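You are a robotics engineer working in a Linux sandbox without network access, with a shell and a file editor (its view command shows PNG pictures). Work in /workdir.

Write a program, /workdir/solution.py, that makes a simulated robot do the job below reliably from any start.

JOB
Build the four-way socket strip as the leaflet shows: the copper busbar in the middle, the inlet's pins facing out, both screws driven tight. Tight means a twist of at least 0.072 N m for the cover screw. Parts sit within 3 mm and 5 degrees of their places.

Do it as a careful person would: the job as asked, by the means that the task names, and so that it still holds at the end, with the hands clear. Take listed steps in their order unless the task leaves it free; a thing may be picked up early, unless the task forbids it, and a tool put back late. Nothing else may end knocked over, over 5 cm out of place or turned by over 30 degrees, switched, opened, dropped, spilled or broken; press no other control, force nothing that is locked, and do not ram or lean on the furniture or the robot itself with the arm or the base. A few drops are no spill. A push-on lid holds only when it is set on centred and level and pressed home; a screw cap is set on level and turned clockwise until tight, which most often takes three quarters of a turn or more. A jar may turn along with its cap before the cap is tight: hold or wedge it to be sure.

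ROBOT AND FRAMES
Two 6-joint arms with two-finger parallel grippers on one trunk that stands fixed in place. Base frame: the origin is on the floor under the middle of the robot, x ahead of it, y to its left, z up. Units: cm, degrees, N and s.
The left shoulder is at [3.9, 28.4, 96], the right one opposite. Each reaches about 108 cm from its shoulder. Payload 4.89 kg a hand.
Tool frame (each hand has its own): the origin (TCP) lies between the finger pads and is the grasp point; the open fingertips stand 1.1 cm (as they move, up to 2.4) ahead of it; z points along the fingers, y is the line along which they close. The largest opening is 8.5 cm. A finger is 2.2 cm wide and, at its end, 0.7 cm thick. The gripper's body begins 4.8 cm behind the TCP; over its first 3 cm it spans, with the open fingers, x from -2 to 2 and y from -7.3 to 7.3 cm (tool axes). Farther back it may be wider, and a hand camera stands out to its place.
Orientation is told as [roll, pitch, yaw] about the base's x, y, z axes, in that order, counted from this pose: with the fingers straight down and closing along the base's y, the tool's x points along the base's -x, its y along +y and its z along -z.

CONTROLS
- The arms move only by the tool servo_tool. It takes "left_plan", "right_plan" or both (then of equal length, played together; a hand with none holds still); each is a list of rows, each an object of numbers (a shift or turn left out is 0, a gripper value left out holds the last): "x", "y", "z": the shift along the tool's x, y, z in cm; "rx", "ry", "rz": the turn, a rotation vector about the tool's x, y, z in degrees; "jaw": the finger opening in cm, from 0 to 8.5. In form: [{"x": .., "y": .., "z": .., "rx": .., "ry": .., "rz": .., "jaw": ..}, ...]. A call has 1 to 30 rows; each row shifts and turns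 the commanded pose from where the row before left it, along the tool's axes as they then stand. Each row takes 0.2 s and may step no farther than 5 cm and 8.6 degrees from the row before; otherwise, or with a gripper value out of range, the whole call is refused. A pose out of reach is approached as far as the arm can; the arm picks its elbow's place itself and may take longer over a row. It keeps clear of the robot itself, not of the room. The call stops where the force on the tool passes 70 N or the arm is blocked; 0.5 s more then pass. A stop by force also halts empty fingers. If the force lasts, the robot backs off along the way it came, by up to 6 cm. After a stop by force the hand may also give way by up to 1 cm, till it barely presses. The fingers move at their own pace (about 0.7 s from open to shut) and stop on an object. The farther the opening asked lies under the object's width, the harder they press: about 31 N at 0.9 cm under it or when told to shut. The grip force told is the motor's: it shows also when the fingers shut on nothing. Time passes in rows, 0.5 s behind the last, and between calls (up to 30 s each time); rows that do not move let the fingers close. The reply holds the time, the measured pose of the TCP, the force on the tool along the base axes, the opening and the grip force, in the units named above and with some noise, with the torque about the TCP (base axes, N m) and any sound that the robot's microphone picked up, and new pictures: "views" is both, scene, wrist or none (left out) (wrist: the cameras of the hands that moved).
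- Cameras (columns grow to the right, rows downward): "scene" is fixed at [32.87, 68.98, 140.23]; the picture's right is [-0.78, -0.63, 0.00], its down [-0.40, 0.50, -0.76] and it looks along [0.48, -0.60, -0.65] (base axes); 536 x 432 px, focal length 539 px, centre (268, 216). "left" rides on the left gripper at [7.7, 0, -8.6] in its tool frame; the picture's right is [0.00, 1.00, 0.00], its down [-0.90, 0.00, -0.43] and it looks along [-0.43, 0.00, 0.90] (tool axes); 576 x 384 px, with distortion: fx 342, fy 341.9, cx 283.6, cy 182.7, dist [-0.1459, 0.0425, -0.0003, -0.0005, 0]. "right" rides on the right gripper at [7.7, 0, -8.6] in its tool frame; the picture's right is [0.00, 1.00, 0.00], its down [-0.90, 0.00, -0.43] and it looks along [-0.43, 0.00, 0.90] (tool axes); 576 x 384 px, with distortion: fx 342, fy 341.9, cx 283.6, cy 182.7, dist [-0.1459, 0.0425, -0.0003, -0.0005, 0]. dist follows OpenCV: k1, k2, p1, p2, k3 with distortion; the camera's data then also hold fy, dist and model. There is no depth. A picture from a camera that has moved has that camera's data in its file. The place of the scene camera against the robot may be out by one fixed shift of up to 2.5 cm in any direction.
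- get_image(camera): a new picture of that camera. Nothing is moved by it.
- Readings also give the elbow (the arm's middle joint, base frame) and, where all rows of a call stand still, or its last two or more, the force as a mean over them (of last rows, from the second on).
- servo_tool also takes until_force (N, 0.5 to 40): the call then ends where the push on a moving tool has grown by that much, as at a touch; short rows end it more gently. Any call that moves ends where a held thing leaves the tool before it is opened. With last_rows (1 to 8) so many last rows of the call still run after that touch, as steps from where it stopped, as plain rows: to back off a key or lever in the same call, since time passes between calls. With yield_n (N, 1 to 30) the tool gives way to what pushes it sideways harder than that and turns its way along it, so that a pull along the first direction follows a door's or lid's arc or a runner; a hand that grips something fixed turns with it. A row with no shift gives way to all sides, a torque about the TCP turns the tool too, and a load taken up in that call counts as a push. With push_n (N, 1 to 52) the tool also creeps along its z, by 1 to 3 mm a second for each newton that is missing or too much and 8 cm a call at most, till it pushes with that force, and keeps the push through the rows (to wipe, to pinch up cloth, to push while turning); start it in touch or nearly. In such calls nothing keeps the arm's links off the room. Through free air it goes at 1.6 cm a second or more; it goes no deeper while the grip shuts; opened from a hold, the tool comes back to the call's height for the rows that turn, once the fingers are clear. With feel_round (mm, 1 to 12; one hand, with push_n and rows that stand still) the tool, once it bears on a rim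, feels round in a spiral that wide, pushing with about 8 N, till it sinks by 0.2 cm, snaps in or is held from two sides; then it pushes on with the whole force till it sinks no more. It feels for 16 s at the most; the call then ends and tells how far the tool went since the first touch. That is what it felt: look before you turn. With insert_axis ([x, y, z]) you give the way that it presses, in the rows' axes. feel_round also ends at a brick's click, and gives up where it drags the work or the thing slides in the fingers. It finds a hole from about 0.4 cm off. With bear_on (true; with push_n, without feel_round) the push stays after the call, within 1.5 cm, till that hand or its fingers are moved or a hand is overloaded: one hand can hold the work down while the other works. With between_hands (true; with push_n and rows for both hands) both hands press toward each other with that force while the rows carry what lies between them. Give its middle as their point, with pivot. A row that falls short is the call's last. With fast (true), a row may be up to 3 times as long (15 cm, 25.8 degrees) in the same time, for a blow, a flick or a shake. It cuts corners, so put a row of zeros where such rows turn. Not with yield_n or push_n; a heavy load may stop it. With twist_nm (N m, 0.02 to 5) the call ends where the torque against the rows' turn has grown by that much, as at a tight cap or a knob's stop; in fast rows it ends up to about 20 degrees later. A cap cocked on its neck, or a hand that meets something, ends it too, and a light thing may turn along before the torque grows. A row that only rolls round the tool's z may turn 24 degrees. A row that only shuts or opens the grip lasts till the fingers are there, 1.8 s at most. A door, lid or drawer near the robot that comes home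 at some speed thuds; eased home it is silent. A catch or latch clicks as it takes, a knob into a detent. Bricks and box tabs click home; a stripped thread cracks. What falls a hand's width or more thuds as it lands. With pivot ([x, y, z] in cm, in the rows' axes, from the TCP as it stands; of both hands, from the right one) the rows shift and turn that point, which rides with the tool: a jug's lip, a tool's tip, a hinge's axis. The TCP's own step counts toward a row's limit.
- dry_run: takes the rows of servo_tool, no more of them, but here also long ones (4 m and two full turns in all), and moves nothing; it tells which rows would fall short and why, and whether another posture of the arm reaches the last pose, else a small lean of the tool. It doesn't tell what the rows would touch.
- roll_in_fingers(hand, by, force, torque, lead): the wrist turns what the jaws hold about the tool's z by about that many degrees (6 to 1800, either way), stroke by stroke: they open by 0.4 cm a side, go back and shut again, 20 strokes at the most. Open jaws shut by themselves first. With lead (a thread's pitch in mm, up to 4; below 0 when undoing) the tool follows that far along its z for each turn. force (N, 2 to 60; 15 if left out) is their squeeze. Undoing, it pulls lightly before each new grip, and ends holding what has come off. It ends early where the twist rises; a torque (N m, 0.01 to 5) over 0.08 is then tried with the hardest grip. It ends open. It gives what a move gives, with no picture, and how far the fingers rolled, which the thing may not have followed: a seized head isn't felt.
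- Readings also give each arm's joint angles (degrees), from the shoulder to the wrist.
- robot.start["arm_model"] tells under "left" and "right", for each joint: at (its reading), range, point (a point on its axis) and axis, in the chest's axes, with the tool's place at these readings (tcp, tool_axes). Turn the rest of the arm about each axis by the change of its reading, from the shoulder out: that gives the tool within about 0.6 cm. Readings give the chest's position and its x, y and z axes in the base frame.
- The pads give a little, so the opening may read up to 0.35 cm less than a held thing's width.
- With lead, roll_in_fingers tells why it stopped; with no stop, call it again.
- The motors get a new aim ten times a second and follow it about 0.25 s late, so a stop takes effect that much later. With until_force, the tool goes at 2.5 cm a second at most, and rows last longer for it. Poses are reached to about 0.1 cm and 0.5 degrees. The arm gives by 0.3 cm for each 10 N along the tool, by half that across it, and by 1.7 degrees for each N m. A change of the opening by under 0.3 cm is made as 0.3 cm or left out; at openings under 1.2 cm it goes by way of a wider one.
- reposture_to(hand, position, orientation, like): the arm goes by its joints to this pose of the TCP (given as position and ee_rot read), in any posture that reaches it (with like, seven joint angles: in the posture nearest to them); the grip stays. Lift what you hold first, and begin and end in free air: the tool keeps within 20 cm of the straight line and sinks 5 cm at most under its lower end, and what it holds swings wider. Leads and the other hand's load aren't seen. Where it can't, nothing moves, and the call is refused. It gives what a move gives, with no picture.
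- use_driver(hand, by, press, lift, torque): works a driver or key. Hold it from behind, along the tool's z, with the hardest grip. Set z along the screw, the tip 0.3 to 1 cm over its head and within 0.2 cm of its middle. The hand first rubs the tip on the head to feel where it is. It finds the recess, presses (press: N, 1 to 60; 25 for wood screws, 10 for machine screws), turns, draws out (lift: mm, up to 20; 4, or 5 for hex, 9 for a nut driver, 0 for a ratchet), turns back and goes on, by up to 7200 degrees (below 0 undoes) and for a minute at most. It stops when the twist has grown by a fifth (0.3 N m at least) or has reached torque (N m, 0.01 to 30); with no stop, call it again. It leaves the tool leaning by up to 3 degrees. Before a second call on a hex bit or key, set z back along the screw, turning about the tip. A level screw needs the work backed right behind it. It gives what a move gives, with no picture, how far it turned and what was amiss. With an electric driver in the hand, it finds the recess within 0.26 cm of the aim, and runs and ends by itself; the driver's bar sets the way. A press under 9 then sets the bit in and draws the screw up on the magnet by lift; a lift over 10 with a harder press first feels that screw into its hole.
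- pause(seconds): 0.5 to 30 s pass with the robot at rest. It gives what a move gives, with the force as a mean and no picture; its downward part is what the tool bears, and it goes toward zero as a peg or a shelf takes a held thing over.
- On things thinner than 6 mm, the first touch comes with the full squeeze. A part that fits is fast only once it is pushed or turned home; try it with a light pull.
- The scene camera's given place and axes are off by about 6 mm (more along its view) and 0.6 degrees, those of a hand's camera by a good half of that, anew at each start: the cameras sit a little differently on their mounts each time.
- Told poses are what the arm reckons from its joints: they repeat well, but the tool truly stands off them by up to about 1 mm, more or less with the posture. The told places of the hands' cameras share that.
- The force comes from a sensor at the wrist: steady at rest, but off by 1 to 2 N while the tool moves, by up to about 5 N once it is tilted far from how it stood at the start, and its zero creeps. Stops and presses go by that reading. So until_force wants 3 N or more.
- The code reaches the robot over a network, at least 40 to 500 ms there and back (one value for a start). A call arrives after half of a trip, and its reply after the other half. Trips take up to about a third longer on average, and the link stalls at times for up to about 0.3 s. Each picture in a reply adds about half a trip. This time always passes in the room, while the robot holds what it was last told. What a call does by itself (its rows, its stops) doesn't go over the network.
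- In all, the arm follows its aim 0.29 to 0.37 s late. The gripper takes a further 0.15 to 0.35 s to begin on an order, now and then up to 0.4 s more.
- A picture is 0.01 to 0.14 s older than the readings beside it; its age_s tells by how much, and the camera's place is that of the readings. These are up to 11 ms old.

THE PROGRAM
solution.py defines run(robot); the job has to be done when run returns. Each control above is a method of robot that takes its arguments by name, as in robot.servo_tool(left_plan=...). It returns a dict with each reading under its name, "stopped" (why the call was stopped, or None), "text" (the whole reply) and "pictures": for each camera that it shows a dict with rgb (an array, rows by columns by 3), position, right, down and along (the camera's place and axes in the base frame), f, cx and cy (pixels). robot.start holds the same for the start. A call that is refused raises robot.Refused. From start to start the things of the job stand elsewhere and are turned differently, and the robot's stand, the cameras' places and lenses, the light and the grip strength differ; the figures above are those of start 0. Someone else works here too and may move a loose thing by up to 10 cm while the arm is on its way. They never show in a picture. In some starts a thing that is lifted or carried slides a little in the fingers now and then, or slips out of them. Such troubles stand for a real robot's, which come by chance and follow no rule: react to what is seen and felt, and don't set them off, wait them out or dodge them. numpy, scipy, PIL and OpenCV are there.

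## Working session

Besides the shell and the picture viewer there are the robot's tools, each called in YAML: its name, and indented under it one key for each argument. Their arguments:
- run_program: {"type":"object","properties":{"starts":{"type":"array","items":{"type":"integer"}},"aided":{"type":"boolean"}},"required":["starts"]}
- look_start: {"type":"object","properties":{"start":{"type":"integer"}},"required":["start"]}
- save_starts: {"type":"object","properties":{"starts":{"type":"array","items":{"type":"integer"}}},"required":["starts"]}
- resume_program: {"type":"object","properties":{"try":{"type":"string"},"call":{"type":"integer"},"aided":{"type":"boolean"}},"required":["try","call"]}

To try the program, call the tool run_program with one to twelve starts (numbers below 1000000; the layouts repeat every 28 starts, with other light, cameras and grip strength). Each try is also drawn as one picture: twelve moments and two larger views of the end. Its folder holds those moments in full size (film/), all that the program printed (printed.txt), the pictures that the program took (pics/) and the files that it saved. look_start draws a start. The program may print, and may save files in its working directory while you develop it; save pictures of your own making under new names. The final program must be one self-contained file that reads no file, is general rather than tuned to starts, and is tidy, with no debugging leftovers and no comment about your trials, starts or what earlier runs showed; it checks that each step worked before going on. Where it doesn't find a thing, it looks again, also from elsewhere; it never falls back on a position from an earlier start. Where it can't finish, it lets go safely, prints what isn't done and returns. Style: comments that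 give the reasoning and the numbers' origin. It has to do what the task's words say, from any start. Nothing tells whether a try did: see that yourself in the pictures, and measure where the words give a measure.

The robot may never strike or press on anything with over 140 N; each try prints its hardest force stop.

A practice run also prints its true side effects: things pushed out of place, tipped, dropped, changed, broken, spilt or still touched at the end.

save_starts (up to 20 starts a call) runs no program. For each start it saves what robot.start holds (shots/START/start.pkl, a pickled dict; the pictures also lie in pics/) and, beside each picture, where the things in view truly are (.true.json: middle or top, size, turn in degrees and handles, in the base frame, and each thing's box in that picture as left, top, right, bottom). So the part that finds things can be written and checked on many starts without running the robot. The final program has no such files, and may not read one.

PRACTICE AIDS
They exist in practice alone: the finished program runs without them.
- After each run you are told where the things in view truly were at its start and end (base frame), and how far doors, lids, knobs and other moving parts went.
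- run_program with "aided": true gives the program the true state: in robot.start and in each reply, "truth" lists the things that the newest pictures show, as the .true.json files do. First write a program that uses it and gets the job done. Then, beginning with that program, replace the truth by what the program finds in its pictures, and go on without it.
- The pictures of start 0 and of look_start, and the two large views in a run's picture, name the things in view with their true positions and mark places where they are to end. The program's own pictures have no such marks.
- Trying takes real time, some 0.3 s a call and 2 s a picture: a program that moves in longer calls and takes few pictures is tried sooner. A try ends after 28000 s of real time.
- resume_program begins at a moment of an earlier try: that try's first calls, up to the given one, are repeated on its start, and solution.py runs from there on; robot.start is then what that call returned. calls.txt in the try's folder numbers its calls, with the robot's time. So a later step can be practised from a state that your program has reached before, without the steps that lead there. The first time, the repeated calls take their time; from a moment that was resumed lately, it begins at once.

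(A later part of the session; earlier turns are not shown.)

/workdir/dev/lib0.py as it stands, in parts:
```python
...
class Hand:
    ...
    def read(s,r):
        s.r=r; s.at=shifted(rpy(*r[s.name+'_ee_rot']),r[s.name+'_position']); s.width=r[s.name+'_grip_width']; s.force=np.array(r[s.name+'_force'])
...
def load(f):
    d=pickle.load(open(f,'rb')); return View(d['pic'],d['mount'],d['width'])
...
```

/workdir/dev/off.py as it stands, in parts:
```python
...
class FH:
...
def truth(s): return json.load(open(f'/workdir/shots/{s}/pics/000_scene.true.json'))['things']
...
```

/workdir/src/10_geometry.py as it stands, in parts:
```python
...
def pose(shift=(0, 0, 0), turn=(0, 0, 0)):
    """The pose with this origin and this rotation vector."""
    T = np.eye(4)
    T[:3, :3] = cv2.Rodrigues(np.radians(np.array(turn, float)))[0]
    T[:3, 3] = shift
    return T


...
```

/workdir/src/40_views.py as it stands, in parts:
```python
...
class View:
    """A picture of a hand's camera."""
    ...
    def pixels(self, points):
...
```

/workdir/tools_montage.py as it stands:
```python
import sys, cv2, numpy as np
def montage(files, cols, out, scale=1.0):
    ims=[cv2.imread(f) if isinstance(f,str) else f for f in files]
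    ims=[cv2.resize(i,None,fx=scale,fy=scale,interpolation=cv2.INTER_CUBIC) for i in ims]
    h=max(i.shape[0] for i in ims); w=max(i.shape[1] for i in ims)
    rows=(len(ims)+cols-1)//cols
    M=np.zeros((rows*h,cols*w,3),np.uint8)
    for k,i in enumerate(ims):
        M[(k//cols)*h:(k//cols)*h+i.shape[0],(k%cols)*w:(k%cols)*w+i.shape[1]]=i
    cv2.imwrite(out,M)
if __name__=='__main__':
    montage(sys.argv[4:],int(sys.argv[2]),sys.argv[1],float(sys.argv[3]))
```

```bash
cd /workdir && cat dev/off.py dev/t1.py dev/lib0.py; ls dev runs survey | head -120
```

```text
import sys,glob,pickle,json,time; sys.path.insert(0,'/workdir')
from tools_montage import montage
for f in sorted(glob.glob('/workdir/src/*.py')): exec(compile(open(f).read(),f,'exec'))
np.set_printoptions(suppress=True,precision=2,linewidth=200)
_st=pickle.load(open('/workdir/shots/0/start.pkl','rb'))
class FH:
    def __init__(s,name,D=None,opening=8.5):
        p=_st['pictures'][name]; s.name=name; s.opening=opening
        s.told_mount=inverse(shifted(FINGERS_DOWN,_st[name+'_position']))@framed(p['right'],p['down'],p['along'],p['position']); s.mount_error=np.eye(4) if D is None else D
CALS=pickle.load(open('/workdir/tmp/cals.pkl','rb'))
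def survey(s,cal=True):
    out=[]
    for h in ('left','right'):
        H=FH(h,CALS[s,h] if cal else None); out+=[View(pickle.load(open(f'/workdir/survey/{s}/{h}_{k}.pkl','rb'))['pic'],H) for k in range(4)]
    return out
def truth(s): return json.load(open(f'/workdir/shots/{s}/pics/000_scene.true.json'))['things']
def fmt(T): return np.round(np.r_[T[:3,3],rotvec(T)],2).tolist()
def draw(v,items,scale=2,gamma=.7):
    im=cv2.resize(v.picture['rgb'][:,:,::-1],None,fx=scale,fy=scale,interpolation=cv2.INTER_CUBIC); im=np.clip(255*(im/255.)**gamma,0,255).astype(np.uint8)
    for shape,T in items:
        e=Edges(v,shape,T,[o for o in items if o[1] is not T])
        for u in v.pixels(apply(T,shape.points[e.index])): cv2.circle(im,tuple(int(round(a)) for a in ((u+.5)*scale-.5)*16),10,(0,255,255),-1,cv2.LINE_AA,4)
    return im
def crop(v,items,half=40,scale=3):
    u=v.pixels(apply(items[0][1],items[0][0].middle))*scale
    return cv2.getRectSubPix(draw(v,items,scale),(2*half*scale,2*half*scale),(float(u[0]),float(u[1])))
exec(open('/workdir/dev/off.py').read())
floor=lambda g:np.full(np.shape(g)[:-1],74.)
for s in map(int,sys.argv[1:]):
    vs=survey(s); others=[]; print('== layout',s)
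    for kind,n in ((BASE,1),(COVER,1),(DRIVER_BLOCK,1),(RACK,1),(SCREW_BLOCK,1),(COPPER,1),(BRASS,2),(INSERT,4),(SHUTTER,4),(ROCKER,1),(INLET,1),(CUTOUT,1),(SURGE_BLOCK,1),(LENS,1),(SCREW,2)):
        t=time.time(); r=search(kind,kind.rests[1:] if kind is SCREW else kind.rests[:1],vs,((54,114),(-70,58)),floor,n+4,others,ANY_HEIGHT if 'busbar' in kind.name and kind is not RACK else ON_BENCH)
        print(f'{kind.name:20s}{time.time()-t:4.1f}s',' | '.join(f'{q:.2f} {T[0,3]:.1f},{T[1,3]:.1f},{T[2,3]-74:.1f},{yaw_of(T):.0f}' for q,T in r[:n+2]))
        others+=[(kind,T) for q,T in r[:n]]
import pickle
def tip_reach(width): return 2.40-(5.7-math.sqrt(5.7**2-((width-1.3)/2)**2))
SOCK=(-1.8,2.6,7.0,11.4)
BASE=Shape([(oblong(32,5.4),0,1,'')]+[(disc(1.2,x),1,3.4,'') for x in (-6.2,14.8)],
  [(oblong(1.66,2.86,-15),1),(oblong(1.46,1.26,-12.2,1.3),1),(oblong(1.46,1.66,-12.2,-1.3),1),(oblong(2.26,3.06,-9.2),1),(disc(1.26,-6.2,-1.7),1)]
  +[(oblong(14.26,.66,4.8,y),1) for y in (-1.4,0,1.4)]+[(oblong(3.06,.36,x,y),1) for x in SOCK for y in (-2.2,2.2)]+[(disc(.44,x),3.4) for x in (-6.2,14.8)],.2)
BUS=Shape([(oblong(14.2,.25),0,1.6,'')]+[(oblong(1.0,.6,x),0,1.6,'') for x in (-6.6,-2.2,2.2,6.6)])
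INS=Shape([(oblong(4,4.7),1.8,2.3,'')]+[(oblong(3,.3,0,y),0,1.8,'') for y in (-2.2,2.2)],[(oblong(2.66,3.06),2.3)])
SHUT=Shape([(oblong(2.6,3),0,.9,'')])
INLET=Shape([(oblong(1.6,2.8),0,2.4,'')])
SURGE=Shape([(oblong(1.4,1.2),0,2.2,'')])
CUT=Shape([(oblong(1.4,1.6),0,2.6,''),(disc(.7),2.6,3.7,'')])
ROCK=Shape([(oblong(2.2,3),0,3.1,''),(oblong(1.7,2.5),3.1,3.8,'')])
LENS=Shape([(disc(1.2),0,2.3,''),(disc(.76),2.3,3.4,'')])
def fingers(w):
    t=tip_reach(w); l=[]
    for s in (-1,1):
        l+=[(oblong(2.5,1.0,0,s*(w/2+.35)),t-3.9,t+.15,''),(oblong(2,1.0,0,s*(w/2+1.1)),t-3.9,t-.4,''),(oblong(3.6,4,0,s*(w/2+1.6)),t-6,t-3.4,'')]
    l.append((oblong(4.4,16),-9,min(t-5.5,-4.4),''))
    return Shape(l,spacing=10)
def rpy(r,p,y):
    T=np.eye(4); T[:3,:3]=Rotation.from_euler('xyz',[r,p,y],degrees=True).as_matrix(); return T@FINGERS_DOWN
def down(x,y,z,yaw=0,pitch=0): return shifted(rpy(0,pitch,yaw),(x,y,z))
def camT(pic):
    T=np.eye(4); u,_,v=np.linalg.svd(np.c_[pic['right'],pic['down'],pic['along']]); T[:3,:3]=u@v; T[:3,3]=pic['position']; return T
class View:
    def __init__(s,pic,mount,width):
        s.pic=pic; s.told=camT(pic); s.tool=s.told@inverse(mount); s.mount=mount; s.width=width
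        s.img=cv2.GaussianBlur(pic['rgb'].astype(np.float32),(0,0),0.7); s.fing=fingers(width); s.occ=[]
    def pixels(s,q):
        pic=s.pic; z=np.maximum(q[...,2],0.1); x=q[...,0]/z; y=q[...,1]/z
        k1,k2,p1,p2,k3=pic.get('dist',np.zeros(5)); r=np.minimum(x*x+y*y,2.0); g=1+r*(k1+r*(k2+r*k3))
        return np.stack([pic['f']*(x*g+2*p1*x*y+p2*(r+2*x*x))+pic['cx'],pic.get('fy',pic['f'])*(y*g+p1*(r+2*y*y)+2*p2*x*y)+pic['cy']],-1)
    def seen(s,shape,C,D):
        i=shape.visible(inverse(C)[:3,3]); M=s.mount@D
        i=i[~s.fing.hides(apply(M@C,shape.points[i]),M[:3,3])]
        for sh,T in s.occ:
            if sh is not shape:
                K=inverse(T)@s.told@D; i=i[~sh.hides(apply(K@C,shape.points[i]),K[:3,3])]
        return i
    def match(s,shape,C,reach,D):
        i=s.seen(shape,C,D); uv=s.pixels(apply(C,shape.points[i]))
        ok=(uv[:,0]>reach+3)&(uv[:,0]<573-reach)&(uv[:,1]>reach+3)&(uv[:,1]<381-reach)
        i,uv=i[ok],uv[ok]
        if len(i)==0: return i,uv,uv,np.zeros(0)
        t=unit(s.pixels(apply(C,shape.points[i]+.01*shape.tangents[i]))-uv); n=np.c_[-t[:,1],t[:,0]]
        sign=np.sign(((s.pixels(apply(C,shape.points[i]+.01*shape.brighter[i]))-uv)*n).sum(1))
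        off=np.arange(-reach-1,reach+1.01,.5); prof=0
        for a in (-1,0,1):
            g=(uv[:,None]+off[None,:,None]*n[:,None]+a*t[:,None]).astype(np.float32)
            prof=prof+cv2.remap(s.img,g[...,0],g[...,1],cv2.INTER_CUBIC)/3
        d=prof[:,2:]-prof[:,:-2]; mag=np.linalg.norm(d,axis=2)
        mag=np.where(sign[:,None]==0,mag,np.maximum(sign[:,None]*d.sum(2)/1.732,0)); off=off[1:-1]
        m=mag[:,1:-1]; peak=(m>=mag[:,:-2])&(m>mag[:,2:])
        j=np.argmax(peak*np.sqrt(m)*np.exp(-.5*(off[1:-1]/reach)**2),1)+1; r=np.arange(len(i))
        a,b,c=mag[r,j-1],mag[r,j],mag[r,j+1]
        at=off[j]+.5*np.clip(.5*(a-c)/np.minimum(a-2*b+c,-1e-6),-1,1)
        return i,uv+at[:,None]*n,n,peak[r,j-1]*np.clip((b-2)/8,0,1)
def fit(shape,views,place,sigma,reaches=(6,4,3,2,2,2)):
    """place(x,view)->(world pose, cam correction)"""
    sigma=np.array(sigma,float); x=np.zeros(len(sigma))
    def C(x,v):
        T,D=place(x,v); return inverse(v.told@D)@T
    for reach in reaches:
        M=[v.match(shape,C(x,v),reach,place(x,v)[1]) for v in views]
        def res(x): return np.concatenate([((v.pixels(apply(C(x,v),shape.points[i]))-t)*n).sum(1) for v,(i,t,n,w) in zip(views,M)])
        w0=np.concatenate([m[3] for m in M]); r=res(x)
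        J=np.array([(res(x+e*1e-3)-r)/1e-3 for e in np.eye(len(x))]).T; dx=np.zeros(len(x))
        for it in range(6):
            w=w0/(1+((r+J@dx)/(reach*.25))**2)
            dx=np.linalg.solve(J.T@(J*w[:,None])+np.diag(1/sigma**2),-J.T@(w*r)-x/sigma**2)
        x=x+dx
    r=res(x)
    return x,float(((np.abs(r)<.7)*(w0>.3)).mean()) if len(r) else 0
def refit(shape,views,T,D,sigma=(.3,.3,1e-4,1e-4,1e-4,3),reaches=(8,6,4,3,2,2)):
    x,q=fit(shape,views,lambda x,v:(T@pose(x[:3],x[3:]),D),sigma,reaches); return T@pose(x[:3],x[3:]),q
def draw(v,items,D,scale=2):
    im=cv2.resize(v.pic['rgb'][:,:,::-1],None,fx=scale,fy=scale,interpolation=cv2.INTER_CUBIC)
    for shape,T in items:
        C=inverse(v.told@D)@T
        for u in v.pixels(apply(C,shape.points[v.seen(shape,C,D)])): cv2.circle(im,tuple(int(round(a)) for a in ((u+.5)*scale-.5)*16),10,(0,255,255),-1,cv2.LINE_AA,4)
    return im
def fmt(T): return np.round(np.r_[T[:3,3],rotvec(T)],3).tolist()
CAL={'left':pose((.363,.088,.12),(-.135,.046,.136)),'right':pose((-0.19,0.34,-0.45),(0.42,-0.2,-0.77))}
class Hand:
    def __init__(s,robot,name):
        s.robot,s.name=robot,name; s.read(robot.start); s.aim=s.at.copy(); s.D=CAL[name]
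        st=pickle.load(open('/workdir/shots/0/start.pkl','rb'))
        s.mount=inverse(down(*st[name+'_position']))@camT(st['pictures'][name])
    def read(s,r):
        s.r=r; s.at=shifted(rpy(*r[s.name+'_ee_rot']),r[s.name+'_position']); s.width=r[s.name+'_grip_width']; s.force=np.array(r[s.name+'_force'])
    def line(s,a,b,step=4.5,turn=8):
        rv=rotvec(inverse(a)@b); d=b[:3,3]-a[:3,3]; n=max(1,math.ceil(np.linalg.norm(d)/step),math.ceil(np.linalg.norm(rv)/turn))
        return [shifted(a@pose(turn=rv*k/n),d*k/n) for k in range(1,n+1)]
    def play(s,poses,jaw=None,**kw):
        rows=[]
        for P in poses:
            D=inverse(s.aim)@P; rows.append(dict(zip(('x','y','z','rx','ry','rz'),map(float,np.r_[D[:3,3],rotvec(D)])))); s.aim=P
        if jaw is not None: rows[0]['jaw']=jaw
        while rows:
            r=s.robot.servo_tool(**{s.name+'_plan':rows[:30]},**kw); rows=rows[30:]; s.read(r)
            if r['stopped'] or 'out of reach' in r['text'] or 'push_n' in kw: s.aim=s.at.copy(); break
        return r
    def go(s,*goals,jaw=None,step=4.5,turn=8,**kw):
        P=[s.aim]
        for g in goals: P+=s.line(P[-1],g,step,turn)
        return s.play(P[1:],jaw,**kw)
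    def jaw(s,w): return s.play([s.aim],w)
    def look(s,tag=None):
        pic=s.robot.get_image(camera=s.name)['pictures'][s.name]
        if tag: pickle.dump(dict(pic=pic,width=s.width,mount=s.mount,at=s.at),open(tag+'.pkl','wb')); cv2.imwrite(tag+'.png',pic['rgb'][:,:,::-1].copy())
        return View(pic,s.mount,s.width)
    def extra(s):
        std=('time_s','left_','right_','chest','left joints','right joints')
        return [l for l in s.r['text'].split('\n') if not l.startswith(std)]
    def say(s,tag=''): print(tag,'t',s.r['time_s'],'p',s.at[:3,3].round(2),'F',s.force,'w',s.width,s.r[s.name+'_grip_force'],s.extra())
    def settle(s,goal,tol=.02,tries=5):
        want=goal.copy()
        for k in range(tries):
            s.go(shifted(want,(0,0,1.5)),want,step=1.0)
            e=s.at[:3,3]-goal[:3,3]
            if np.linalg.norm(e[:2])<tol: break
            want=shifted(want,-e)
        return k,e
def load(f):
    d=pickle.load(open(f,'rb')); return View(d['pic'],d['mount'],d['width'])
def aimcam(target,dist,yaw=0,pitch=0):
    T=rpy(0,pitch,yaw); cam=np.array(target)-T[:3,:3]@np.array([-.43,0,.903])*dist
    return shifted(T,cam-T[:3,:3]@np.array([7.7,0,-8.6]))
dev:
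cal0.py
cal1.py
col1.py
col2.py
col3.py
crop.py
e1.py
e2.py
e3.py
handrect.py
lib0.py
meas1.py
meas2.py
meas3.py
mosaic.py
off.py
rect.py
shapes0.py
t1.py
vis0.py
x1.py
x2.py
x3.py
x4.py
x_common.py

runs:
002_start1
004_start0
005_start0
006_start0
006_start1
006_start2
007_start10
007_start11
007_start12
007_start13
007_start14
007_start3
007_start4
007_start5
007_start6
007_start7
007_start8
007_start9
008_start15
008_start16
008_start17
008_start18
008_start19
008_start20
008_start21
008_start22
008_start23
008_start24
008_start25
008_start26
009_start27
010_start0
011_start0
012_start0
013_start0
014_start0

survey:
0
1
10
11
12
13
14
15
16
17
18
19
2
20
21
22
23
24
25
26
27
3
4
5
6
7
8
9
```

View /workdir/start0/pics/000_scene.png

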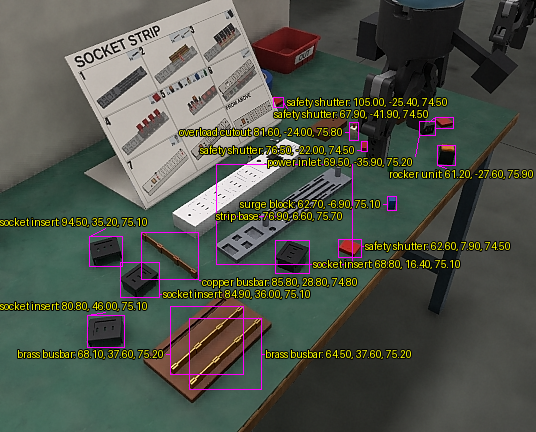

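```bash
cd /workdir && cat dev/mosaic.py | head -40; ls runs/010_start0 runs/005_start0 runs/014_start0 tmp | head -150; cat dev/cal1.py
```

```text
import sys; sys.path.insert(0,'/workdir/dev')
from rect import *
exec(open('/workdir/dev/vis0.py').read().split('def finger_mask')[1].split('def draw')[0].join(['def finger_mask','']))
def mosaic(s,sc=6):
    Y,X=np.meshgrid(np.arange(60,-70,-1/sc),np.arange(120,52,-1/sc)); P=np.stack([X,Y,np.full_like(X,74.8)],-1)
    out=np.zeros(X.shape+(3,),np.uint8); best=np.full(X.shape,1e9)
    for h in ('left','right'):
        for k in range(4):
            pic=pickle.load(open(f'/workdir/survey/{s}/{h}_{k}.pkl','rb'))['pic']; T=camT(pic); uv=proj(pic,T,P).astype(np.float32)
            im=cv2.remap(pic['rgb'][:,:,::-1].copy(),uv[...,0],uv[...,1],cv2.INTER_LINEAR)
            ok=cv2.remap((~finger_mask(pic)).astype(np.uint8),uv[...,0],uv[...,1],cv2.INTER_NEAREST)>0
            d=np.where(ok,np.linalg.norm(P-T[:3,3],axis=-1),1e9); m=d<best; out[m]=im[m]; best[m]=d[m]
    for sy in (42,-42):
        cv2.circle(out,(int((60-sy)*sc),int((120-6)*sc)),91*sc,(0,255,255),1)
    cv2.putText(out,str(s),(5,out.shape[0]-5),0,.8,(255,255,255),2)
    return out
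if __name__=='__main__':
    sys.path.insert(0,'/workdir'); from tools_montage import montage
    montage([mosaic(int(s),4) for s in sys.argv[2:]],3,sys.argv[1])
runs/005_start0:
base_0.pkl
base_0.png
base_1.pkl
base_1.png
base_10.pkl
base_10.png
base_11.pkl
base_11.png
base_2.pkl
base_2.png
base_3.pkl
base_3.png
base_4.pkl
base_4.png
base_5.pkl
base_5.png
base_6.pkl
base_6.png
base_7.pkl
base_7.png
base_8.pkl
base_8.png
base_9.pkl
base_9.png
bus_0.pkl
bus_0.png
bus_1.pkl
bus_1.png
bus_2.pkl
bus_2.png
calls.txt
cut_0.pkl
cut_0.png
cut_1.pkl
cut_1.png
cut_2.pkl
cut_2.png
cut_3.pkl
cut_3.png
film
film.png
inlet_0.pkl
inlet_0.png
inlet_1.pkl
inlet_1.png
inlet_2.pkl
inlet_2.png
inlet_3.pkl
inlet_3.png
ins_0.pkl
ins_0.png
ins_1.pkl
ins_1.png
ins_2.pkl
ins_2.png
ins_3.pkl
ins_3.png
ins_4.pkl
ins_4.png
lens_0.pkl
lens_0.png
lens_1.pkl
lens_1.png
lens_2.pkl
lens_2.png
lens_3.pkl
lens_3.png
pics
printed.txt
rack.pkl
rack.png
rock_0.pkl
rock_0.png
rock_1.pkl
rock_1.png
rock_2.pkl
rock_2.png
rock_3.pkl
rock_3.png
shut_0.pkl
shut_0.png
shut_1.pkl
shut_1.png
shut_2.pkl
shut_2.png
shut_3.pkl
shut_3.png
solution.py
surge_0.pkl
surge_0.png
surge_1.pkl
surge_1.png
surge_2.pkl
surge_2.png
surge_3.pkl
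surge_3.png

runs/010_start0:
blk_0.pkl
blk_0.png
calls.txt
cov_0.pkl
cov_0.png
cov_1.pkl
cov_1.png
cov_2.pkl
cov_2.png
cov_3.pkl
cov_3.png
drv_0.pkl
drv_0.png
drv_1.pkl
drv_1.png
drv_2.pkl
drv_2.png
film
film.png
hand_0.pkl
hand_0.png
hand_2.pkl
hand_2.png
hand_4.pkl
hand_4.png
hand_6.pkl
hand_6.png
hand_8.5.pkl
hand_8.5.png
hand_side.pkl
hand_side.png
own_0.pkl
own_0.png
own_2.pkl
own_2.png
own_4.pkl
own_4.png
own_6.pkl
own_6.png
own_8.5.pkl
own_8.5.png
pics
printed.txt
solution.py

runs/014_start0:
bl.pkl
bl.png
calls.txt
db.pkl
db.png
exec(open('/workdir/dev/vis0.py').read())
def V(f):
    pic=pickle.load(open(f'/workdir/runs/{f}.pkl','rb'))['pic']; return View(pic,finger_mask(pic))
cover=Shape().prism(rect(0,0,32,5.4),0,3,'cover').rim(rect(-9.2,0,2.3,3.1),3,'win')
for nm,x,y,d in (('hb',-12.2,-1.3,.8),('hl',-6.2,-1.7,.9),('hs',-6.2,0,.5),('hs2',14.8,0,.5)): cover.rim(disc(x,y,d),3,nm)
for j,x in enumerate((-1.8,2.6)):
    for k,y in enumerate((-1.1,0,1.1)): cover.rim(rect(x,y,.7,.25),3,f'sl{j}{k}')
cover.done()
objs=[('inlet',Shape(.1).prism(rect(0,0,1.6,2.8),0,2.4,'b').done(),(69.5,-35.9,-32),[f'005_start0/inlet_{k}' for k in range(4)]),
('cut',Shape(.1).prism(rect(0,0,1.4,1.6),0,2.7,'b').prism(disc(0,0,.64),2.7,3.7,'btn').done(),(81.6,-24,178),[f'005_start0/cut_{k}' for k in range(4)]),
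('shut',Shape(.1).prism(rect(0,0,2.6,3),0,.9,'b').done(),(76.5,-22,-64),[f'005_start0/shut_{k}' for k in range(2)]),
('surge',Shape(.1).prism(rect(0,0,1.4,1.2),0,2.2,'b').done(),(62.7,-6.9,127),[f'005_start0/surge_{k}' for k in range(2)]),
('lens',Shape(.1).prism(disc(0,0,1.16),0,2.3,'b').prism(disc(0,0,.8),2.3,3.3,'tip',foot=False).done(),(68.6,-17.5,0),[f'005_start0/lens_{k}' for k in range(4)]),
('rock',Shape(.1).prism(rect(0,0,2.2,3),0,3.1,'b').prism(rect(0,0,1.7,2.5),3.1,3.7,'key').done(),(61.2,-27.6,-62),['005_start0/rock_1','005_start0/shut_3','010_start0/drv_0']),
('cover',cover,(88,6.1,88),[f'010_start0/cov_{k}' for k in range(4)]+['010_start0/blk_0']),
]
def joint(objs):
    VV=[[V(f) for f in o[3]] for o in objs]; x=np.zeros(6+3*len(objs))
    def C(x,a): 
        D=pose(x[:3],x[3:6]); o=objs[a][2]; y=x[6+3*a:9+3*a]
        return [inverse(v.told@D)@flat(o[0]+y[0],o[1]+y[1],74,o[2]+y[2]) for v in VV[a]]
    sig=np.r_[[.4]*3,[.4]*3,[.05,.05,.5]*len(objs)]
    for reach in (10,8,6,4,3,2,2):
        M=[[v.match(objs[a][1],c,reach) for v,c in zip(VV[a],C(x,a))] for a in range(len(objs))]
        def res1(x,a): return np.concatenate([((v.pixels(apply(c,objs[a][1].P[i]))-t)*n).sum(1) for v,c,(i,t,n,w) in zip(VV[a],C(x,a),M[a])])
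        res=lambda x:np.concatenate([res1(x,a) for a in range(len(objs))])
        w0=np.concatenate([m[3] for mm in M for m in mm]); r=res(x); J=np.array([(res(x+e*1e-3)-r)/1e-3 for e in np.eye(len(x))]).T; dx=np.zeros(len(x))
        for it in range(6):
            w=w0/(1+((r+J@dx)/(reach*.25))**2); dx=np.linalg.solve(J.T@(J*w[:,None])+np.diag(1/sig**2),-J.T@(w*r)-x/sig**2)
        x=x+dx
    print(np.round(x,2)); ims=[]
    for a,o in enumerate(objs):
        rep=report(o[1],VV[a],C(x,a),M[a],res1(x,a),np.concatenate([m[3] for m in M[a]]))
        print(o[0],' '.join(f'{k}:{v[0][0]:.2f},{v[0][1]:.2f}' for k,v in rep.items() if v[1]>8 and not k.startswith('sl')))
        for v,c in list(zip(VV[a],C(x,a)))[:2]:
            im=draw(v,o[1],c,3)
            if o[0]!='cover':
                u=(v.pixels(apply(c,[0,0,1.5]))*3).astype(int); ims.append(im[max(0,u[1]-130):u[1]+130,u[0]-130:u[0]+130])
    return x,ims
if __name__=='__main__':
    x,ims=joint(objs); np.save('/workdir/tmp/calR.npy',x[:6])
    import sys; sys.path.insert(0,'/workdir'); from tools_montage import montage
    montage(ims,6,'/workdir/tmp/m.png')
    from rect import rect as rr
    D=pose(x[:3],x[3:6]); v=V('010_start0/cov_0'); a=rr(v.pic,v.told@D,(88,6.1),88,77,(-17,9),(-3.5,3.5),60)
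    v=V('005_start0/base_3'); b=rr(v.pic,v.told@pose((.363,.088,.12),(-.135,.046,.136)),(88,6.1),88,77,(-9,17),(-3.5,3.5),60)
    cv2.imwrite('/workdir/tmp/m2.png',np.vstack([cv2.imread('/workdir/tmp/m.png'),a[:,:1560],b[:,:1560]]))
```

```bash
cd /workdir && python3 dev/mosaic.py tmp/m.png 0 3 6 10 17 23 && python3 -c "
import cv2; print(cv2.imread('tmp/m.png').shape)"; cat dev/e3.py | head -70; cat runs/014_start0/printed.txt | cut -c1-300 | head -40
```

```text
(544, 1560, 3)
def run(robot):
    np.set_printoptions(suppress=True,precision=3,linewidth=150)
    L,R=Hand(robot,'left'),Hand(robot,'right')
    L.go(down(55,45,100))
    R.go(down(70,-15,98))
    for k,(yaw,pitch,dist) in enumerate(((20,-10,19),(60,-20,19),(-15,-25,19))):
        R.go(aimcam((94.7,-11.3,74.3),dist,yaw,pitch)); R.say('look'); R.look(f'screw{k}')
    # screw block
    R.go(down(88.2,-14.5,84),jaw=0); R.go(down(88.2,-16.5,76.8)); R.go(down(88.2,-18.5,76.8),step=.1,until_force=12); R.say('screwblock'); R.look('sb')
    R.go(down(88.2,-16.5,76.8),down(88.2,-16.5,98))
    # driver
    R.go(down(79.13,-38.98,98,0),jaw=5); R.look('dr0'); R.go(down(79.13,-38.98,92,0)); R.look('dr1'); R.go(down(79.13,-38.98,87,0),step=.5,until_force=6); R.look('dr2')
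    R.jaw(0); R.say('driver grip'); R.look('dr3'); G=R.aim.copy()
    R.go(shifted(G,(0,0,9)),step=1); R.say('driver lifted'); R.look('dr4')
    R.go(down(68,-10,98,0))
    L.go(down(66,10,92,-80,-55)); L.say('L'); L.look('dr5'); L.go(down(66,4,84,-80,-45)); L.look('dr6'); L.go(down(66,10,92,-80,-55)); L.go(down(55,45,100))
    R.go(shifted(G,(0,0,9))); R.look('dr7'); R.go(shifted(G,(0,0,4.5)),step=.2,until_force=6); R.say('in'); R.go(shifted(G,(0,0,-.3)),step=.3,until_force=6); R.say('in2')
    R.go(shifted(R.aim,(-1.5,0,0)),step=.1,until_force=6); R.say('lean'); R.look('dr8'); R.go(G)
    R.jaw(5); R.go(shifted(G,(0,0,9))); R.look('dr9')
    R.go(down(78,-26,97,0)); R.go(down(78,-31,84,-90,-45),jaw=0); R.go(down(78,-32,79,-90,-45)); R.go(down(78,-36,79,-90,-45),step=.1,until_force=12); R.say('driver block'); R.look('db')
    R.go(down(78,-30,84,-90,-45),down(60,-45,104))
    # rack
    L.go(down(68,25,84),jaw=0); L.go(down(68,26.5,76.7)); L.go(down(68,29.5,76.7),step=.1,until_force=12); L.say('rack'); L.go(down(68,26,76.7),down(68,26,86))
    # base
    base=flat(76.835,6.567,74,-95.3); g=base@shifted(FINGERS_DOWN,(0,0,2.35))
    L.go(shifted(g,(0,0,6)),jaw=7); L.go(g); L.jaw(4.7); L.say('base grip'); L.go(shifted(g,(0,0,4)),step=1); robot.pause(seconds=1); L.jaw(4.7); L.say('base lifted'); L.look('bl')
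    h=flat(76,2,74,-60)@shifted(FINGERS_DOWN,(0,0,2.35))
    h=flat(76.5,-1,74,-90)@shifted(FINGERS_DOWN,(0,0,2.35))
    L.go(shifted(h,(0,0,4))); L.go(shifted(h,(0,0,.4))); L.go(shifted(h,(0,0,-.3)),step=.08,until_force=5); L.say('base down'); L.jaw(7); L.go(shifted(h,(0,0,10)))
look t 6.5 p [ 92.76 -11.93  82.7 ] F [ 0.7 -0.7  0.8] w 8.52 0.1 []
look t 9.3 p [ 92.94 -14.16  82.19] F [ 1.7 -1.4  0.1] w 8.52 0.1 []
look t 13.0 p [ 90.79 -10.24  81.92] F [ 1.2 -0.9  1.1] w 8.52 0.2 []
screwblock t 19.9 p [ 88.21 -16.06  79.44] F [-0.3 -0.3  3.6] w 0.6 0.1 ['stops so far: 1, the hardest at 86 N', "stopped in row 10 (right hand): the force on the tool changed by as much as was asked; the commanded pose now lies on the row's line, as far along as the tool got"]
driver grip t 33.5 p [ 79.15 -38.75  87.16] F [ 0.6 -2.4  1.6] w 2.56 30.3 ['stops so far: 1, the hardest at 86 N']
driver lifted t 36.9 p [ 79.17 -38.64  96.14] F [ 0.7 -0.9 -1.5] w 2.56 30.4 ['stops so far: 1, the hardest at 86 N']
L t 43.3 p [66.01  9.93 91.99] F [ 2.9  1.2 -0.1] w 8.52 0.0 ['stops so far: 1, the hardest at 86 N']
in t 60.8 p [ 79.12 -38.56  91.93] F [ 0.1 -0.3  0.5] w 2.56 31.2 ['stops so far: 1, the hardest at 86 N', "stopped in row 23 (right hand): the force on the tool changed by as much as was asked; the commanded pose now lies on the row's line, as far along as the tool got"]
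in2 t 62.3 p [ 79.13 -38.55  91.93] F [-0.3 -0.7  0.8] w 2.56 30.9 ['stops so far: 1, the hardest at 86 N', "stopped in row 3 (right hand): the force on the tool changed by as much as was asked; the commanded pose now lies on the row's line, as far along as the tool got"]
lean t 67.2 p [ 77.67 -38.6   91.92] F [ 0.8 -0.4  0.2] w 2.56 30.7 ['stops so far: 1, the hardest at 86 N']
driver block t 92.4 p [ 78.02 -36.07  78.99] F [-1.5  2.7  1.6] w 0.0 22.6 ['stops so far: 1, the hardest at 86 N']
rack t 108.0 p [68.03 29.49 76.81] F [ 1.  -3.6  2.8] w 0.0 25.1 ['stops so far: 1, the hardest at 86 N']
base grip t 116.4 p [76.83  6.55 76.38] F [ 0.4 -0.7 -0.2] w 5.4 20.7 ['stops so far: 1, the hardest at 86 N']
base lifted t 121.3 p [76.82  6.56 80.37] F [ 0.1  0.  -2. ] w 5.4 21.3 ['stops so far: 1, the hardest at 86 N']
base down t 128.0 p [76.51 -1.   76.38] F [-0.6 -0.3  0.7] w 5.4 18.4 ['stops so far: 1, the hardest at 86 N', "stopped in row 9 (left hand): the force on the tool changed by as much as was asked; the commanded pose now lies on the row's line, as far along as the tool got"]
```

View /workdir/tmp/m.png

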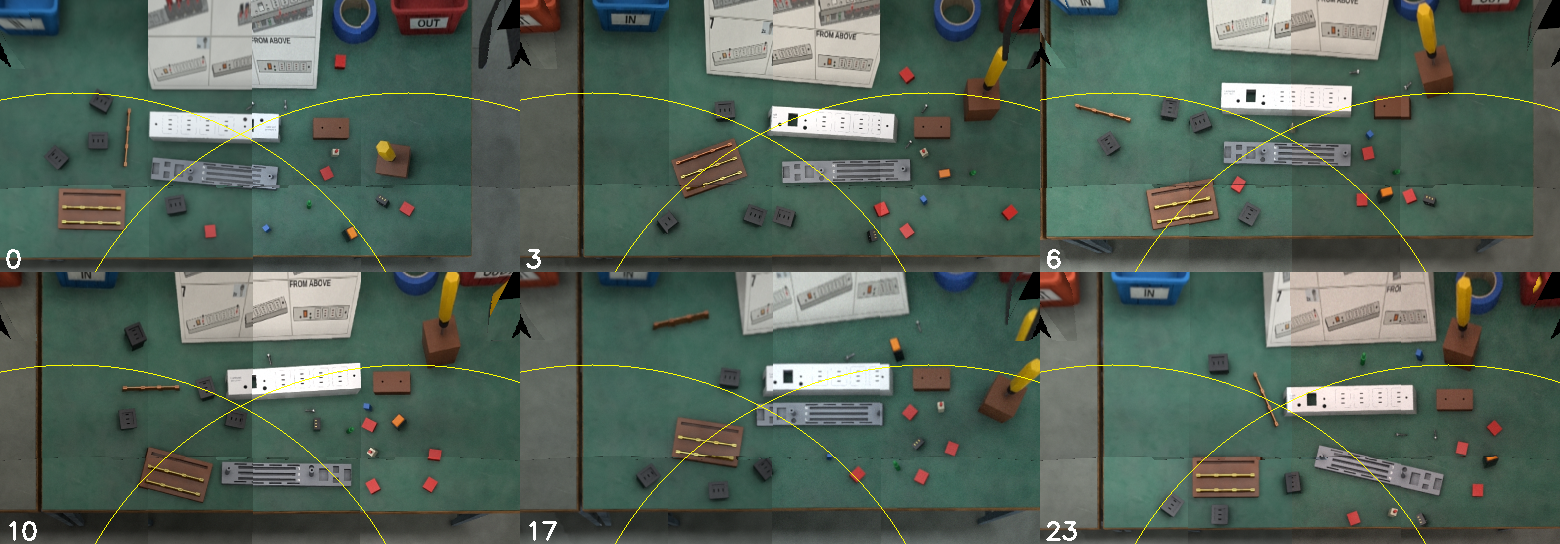

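```bash
cd /workdir && cat > dev/t2.py <<'EOF'
exec(open('/workdir/dev/off.py').read())
p=pickle.load(open('/workdir/runs/005_start0/rack.pkl','rb')); print(p.keys())
H=FH('left',pose((.363,.088,.12),(-.135,.046,.136)))
v=View(p['pic'],H)
def rectify(v,c,z,hx,hy,sc):
    gy,gx=np.meshgrid(np.arange(hy,-hy,-1/sc),np.arange(hx,-hx,-1/sc))
    P=np.stack([gx+c[0],gy+c[1],np.full_like(gx,z)],-1); uv=v.pixels(P).astype(np.float32)
    return cv2.remap(v.picture['rgb'][:,:,::-1].copy(),uv,None,cv2.INTER_CUBIC)
a=rectify(v,(68.1,37.6),75.0,7,10,35)
im=np.vstack([cv2.resize(v.picture['rgb'][:,:,::-1],(700,467)),a[:,:700]])
cv2.imwrite('/workdir/tmp/m.png',im)
for t in truth(0): print({k:t[k] for k in t if k!='box'})
EOF
python3 dev/t2.py | cut -c1-220
```

```text
dict_keys(['pic', 'p', 'R', 'r', 'last'])
{'name': 'strip base', 'centre': [76.9, 6.6, 75.7], 'size': [32.0, 5.4, 3.4], 'yaw': -95.0, 'tilt': 0, 'foot_top_z': [74.0, 77.4]}
{'name': 'brass busbar', 'centre': [64.5, 37.6, 75.2], 'size': [14.2, 0.6, 1.6], 'yaw': -92.0, 'tilt': 0, 'foot_top_z': [74.4, 76.0]}
{'name': 'copper busbar', 'centre': [85.8, 28.8, 74.8], 'size': [14.2, 0.6, 1.6], 'yaw': 176.0, 'tilt': 0, 'foot_top_z': [74.0, 75.6]}
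{'name': 'brass busbar', 'centre': [68.1, 37.6, 75.2], 'size': [14.2, 0.6, 1.6], 'yaw': -92.0, 'tilt': 0, 'foot_top_z': [74.4, 76.0]}
{'name': 'socket insert', 'centre': [80.8, 46.0, 75.1], 'size': [4.0, 4.7, 2.3], 'yaw': 136.0, 'tilt': 0, 'foot_top_z': [74.0, 76.3]}
{'name': 'safety shutter', 'centre': [67.9, -41.9, 74.5], 'size': [2.6, 3.0, 1.0], 'yaw': -32.0, 'tilt': 0, 'foot_top_z': [74.0, 75.0]}
{'name': 'socket insert', 'centre': [84.9, 36.0, 75.1], 'size': [4.0, 4.7, 2.3], 'yaw': 180.0, 'tilt': 0, 'foot_top_z': [74.0, 76.3]}
{'name': 'safety shutter', 'centre': [62.6, 7.9, 74.5], 'size': [2.6, 3.0, 1.0], 'yaw': -84.0, 'tilt': 0, 'foot_top_z': [74.0, 75.0]}
{'name': 'socket insert', 'centre': [68.8, 16.4, 75.1], 'size': [4.0, 4.7, 2.3], 'yaw': 10.0, 'tilt': 0, 'foot_top_z': [74.0, 76.3]}
{'name': 'safety shutter', 'centre': [105.0, -25.4, 74.5], 'size': [2.6, 3.0, 1.0], 'yaw': -93.0, 'tilt': 0, 'foot_top_z': [74.0, 75.0]}
{'name': 'socket insert', 'centre': [94.5, 35.2, 75.1], 'size': [4.0, 4.7, 2.3], 'yaw': -29.0, 'tilt': 0, 'foot_top_z': [74.0, 76.3]}
{'name': 'safety shutter', 'centre': [76.5, -22.0, 74.5], 'size': [2.6, 3.0, 1.0], 'yaw': -64.0, 'tilt': 0, 'foot_top_z': [74.0, 75.0]}
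{'name': 'power inlet', 'centre': [69.5, -35.9, 75.2], 'size': [1.6, 2.8, 2.4], 'yaw': -32.0, 'tilt': 0, 'foot_top_z': [74.0, 76.4]}
{'name': 'overload cutout', 'centre': [81.6, -24.0, 75.8], 'size': [1.4, 1.6, 3.7], 'yaw': 178.0, 'tilt': 0, 'foot_top_z': [74.0, 77.7]}
{'name': 'surge block', 'centre': [62.7, -6.9, 75.1], 'size': [1.4, 1.2, 2.2], 'yaw': 127.0, 'tilt': 0, 'foot_top_z': [74.0, 76.2]}
{'name': 'rocker unit', 'centre': [61.2, -27.6, 75.9], 'size': [2.2, 3.0, 3.8], 'yaw': -62.0, 'tilt': 0, 'foot_top_z': [74.0, 77.8]}
```

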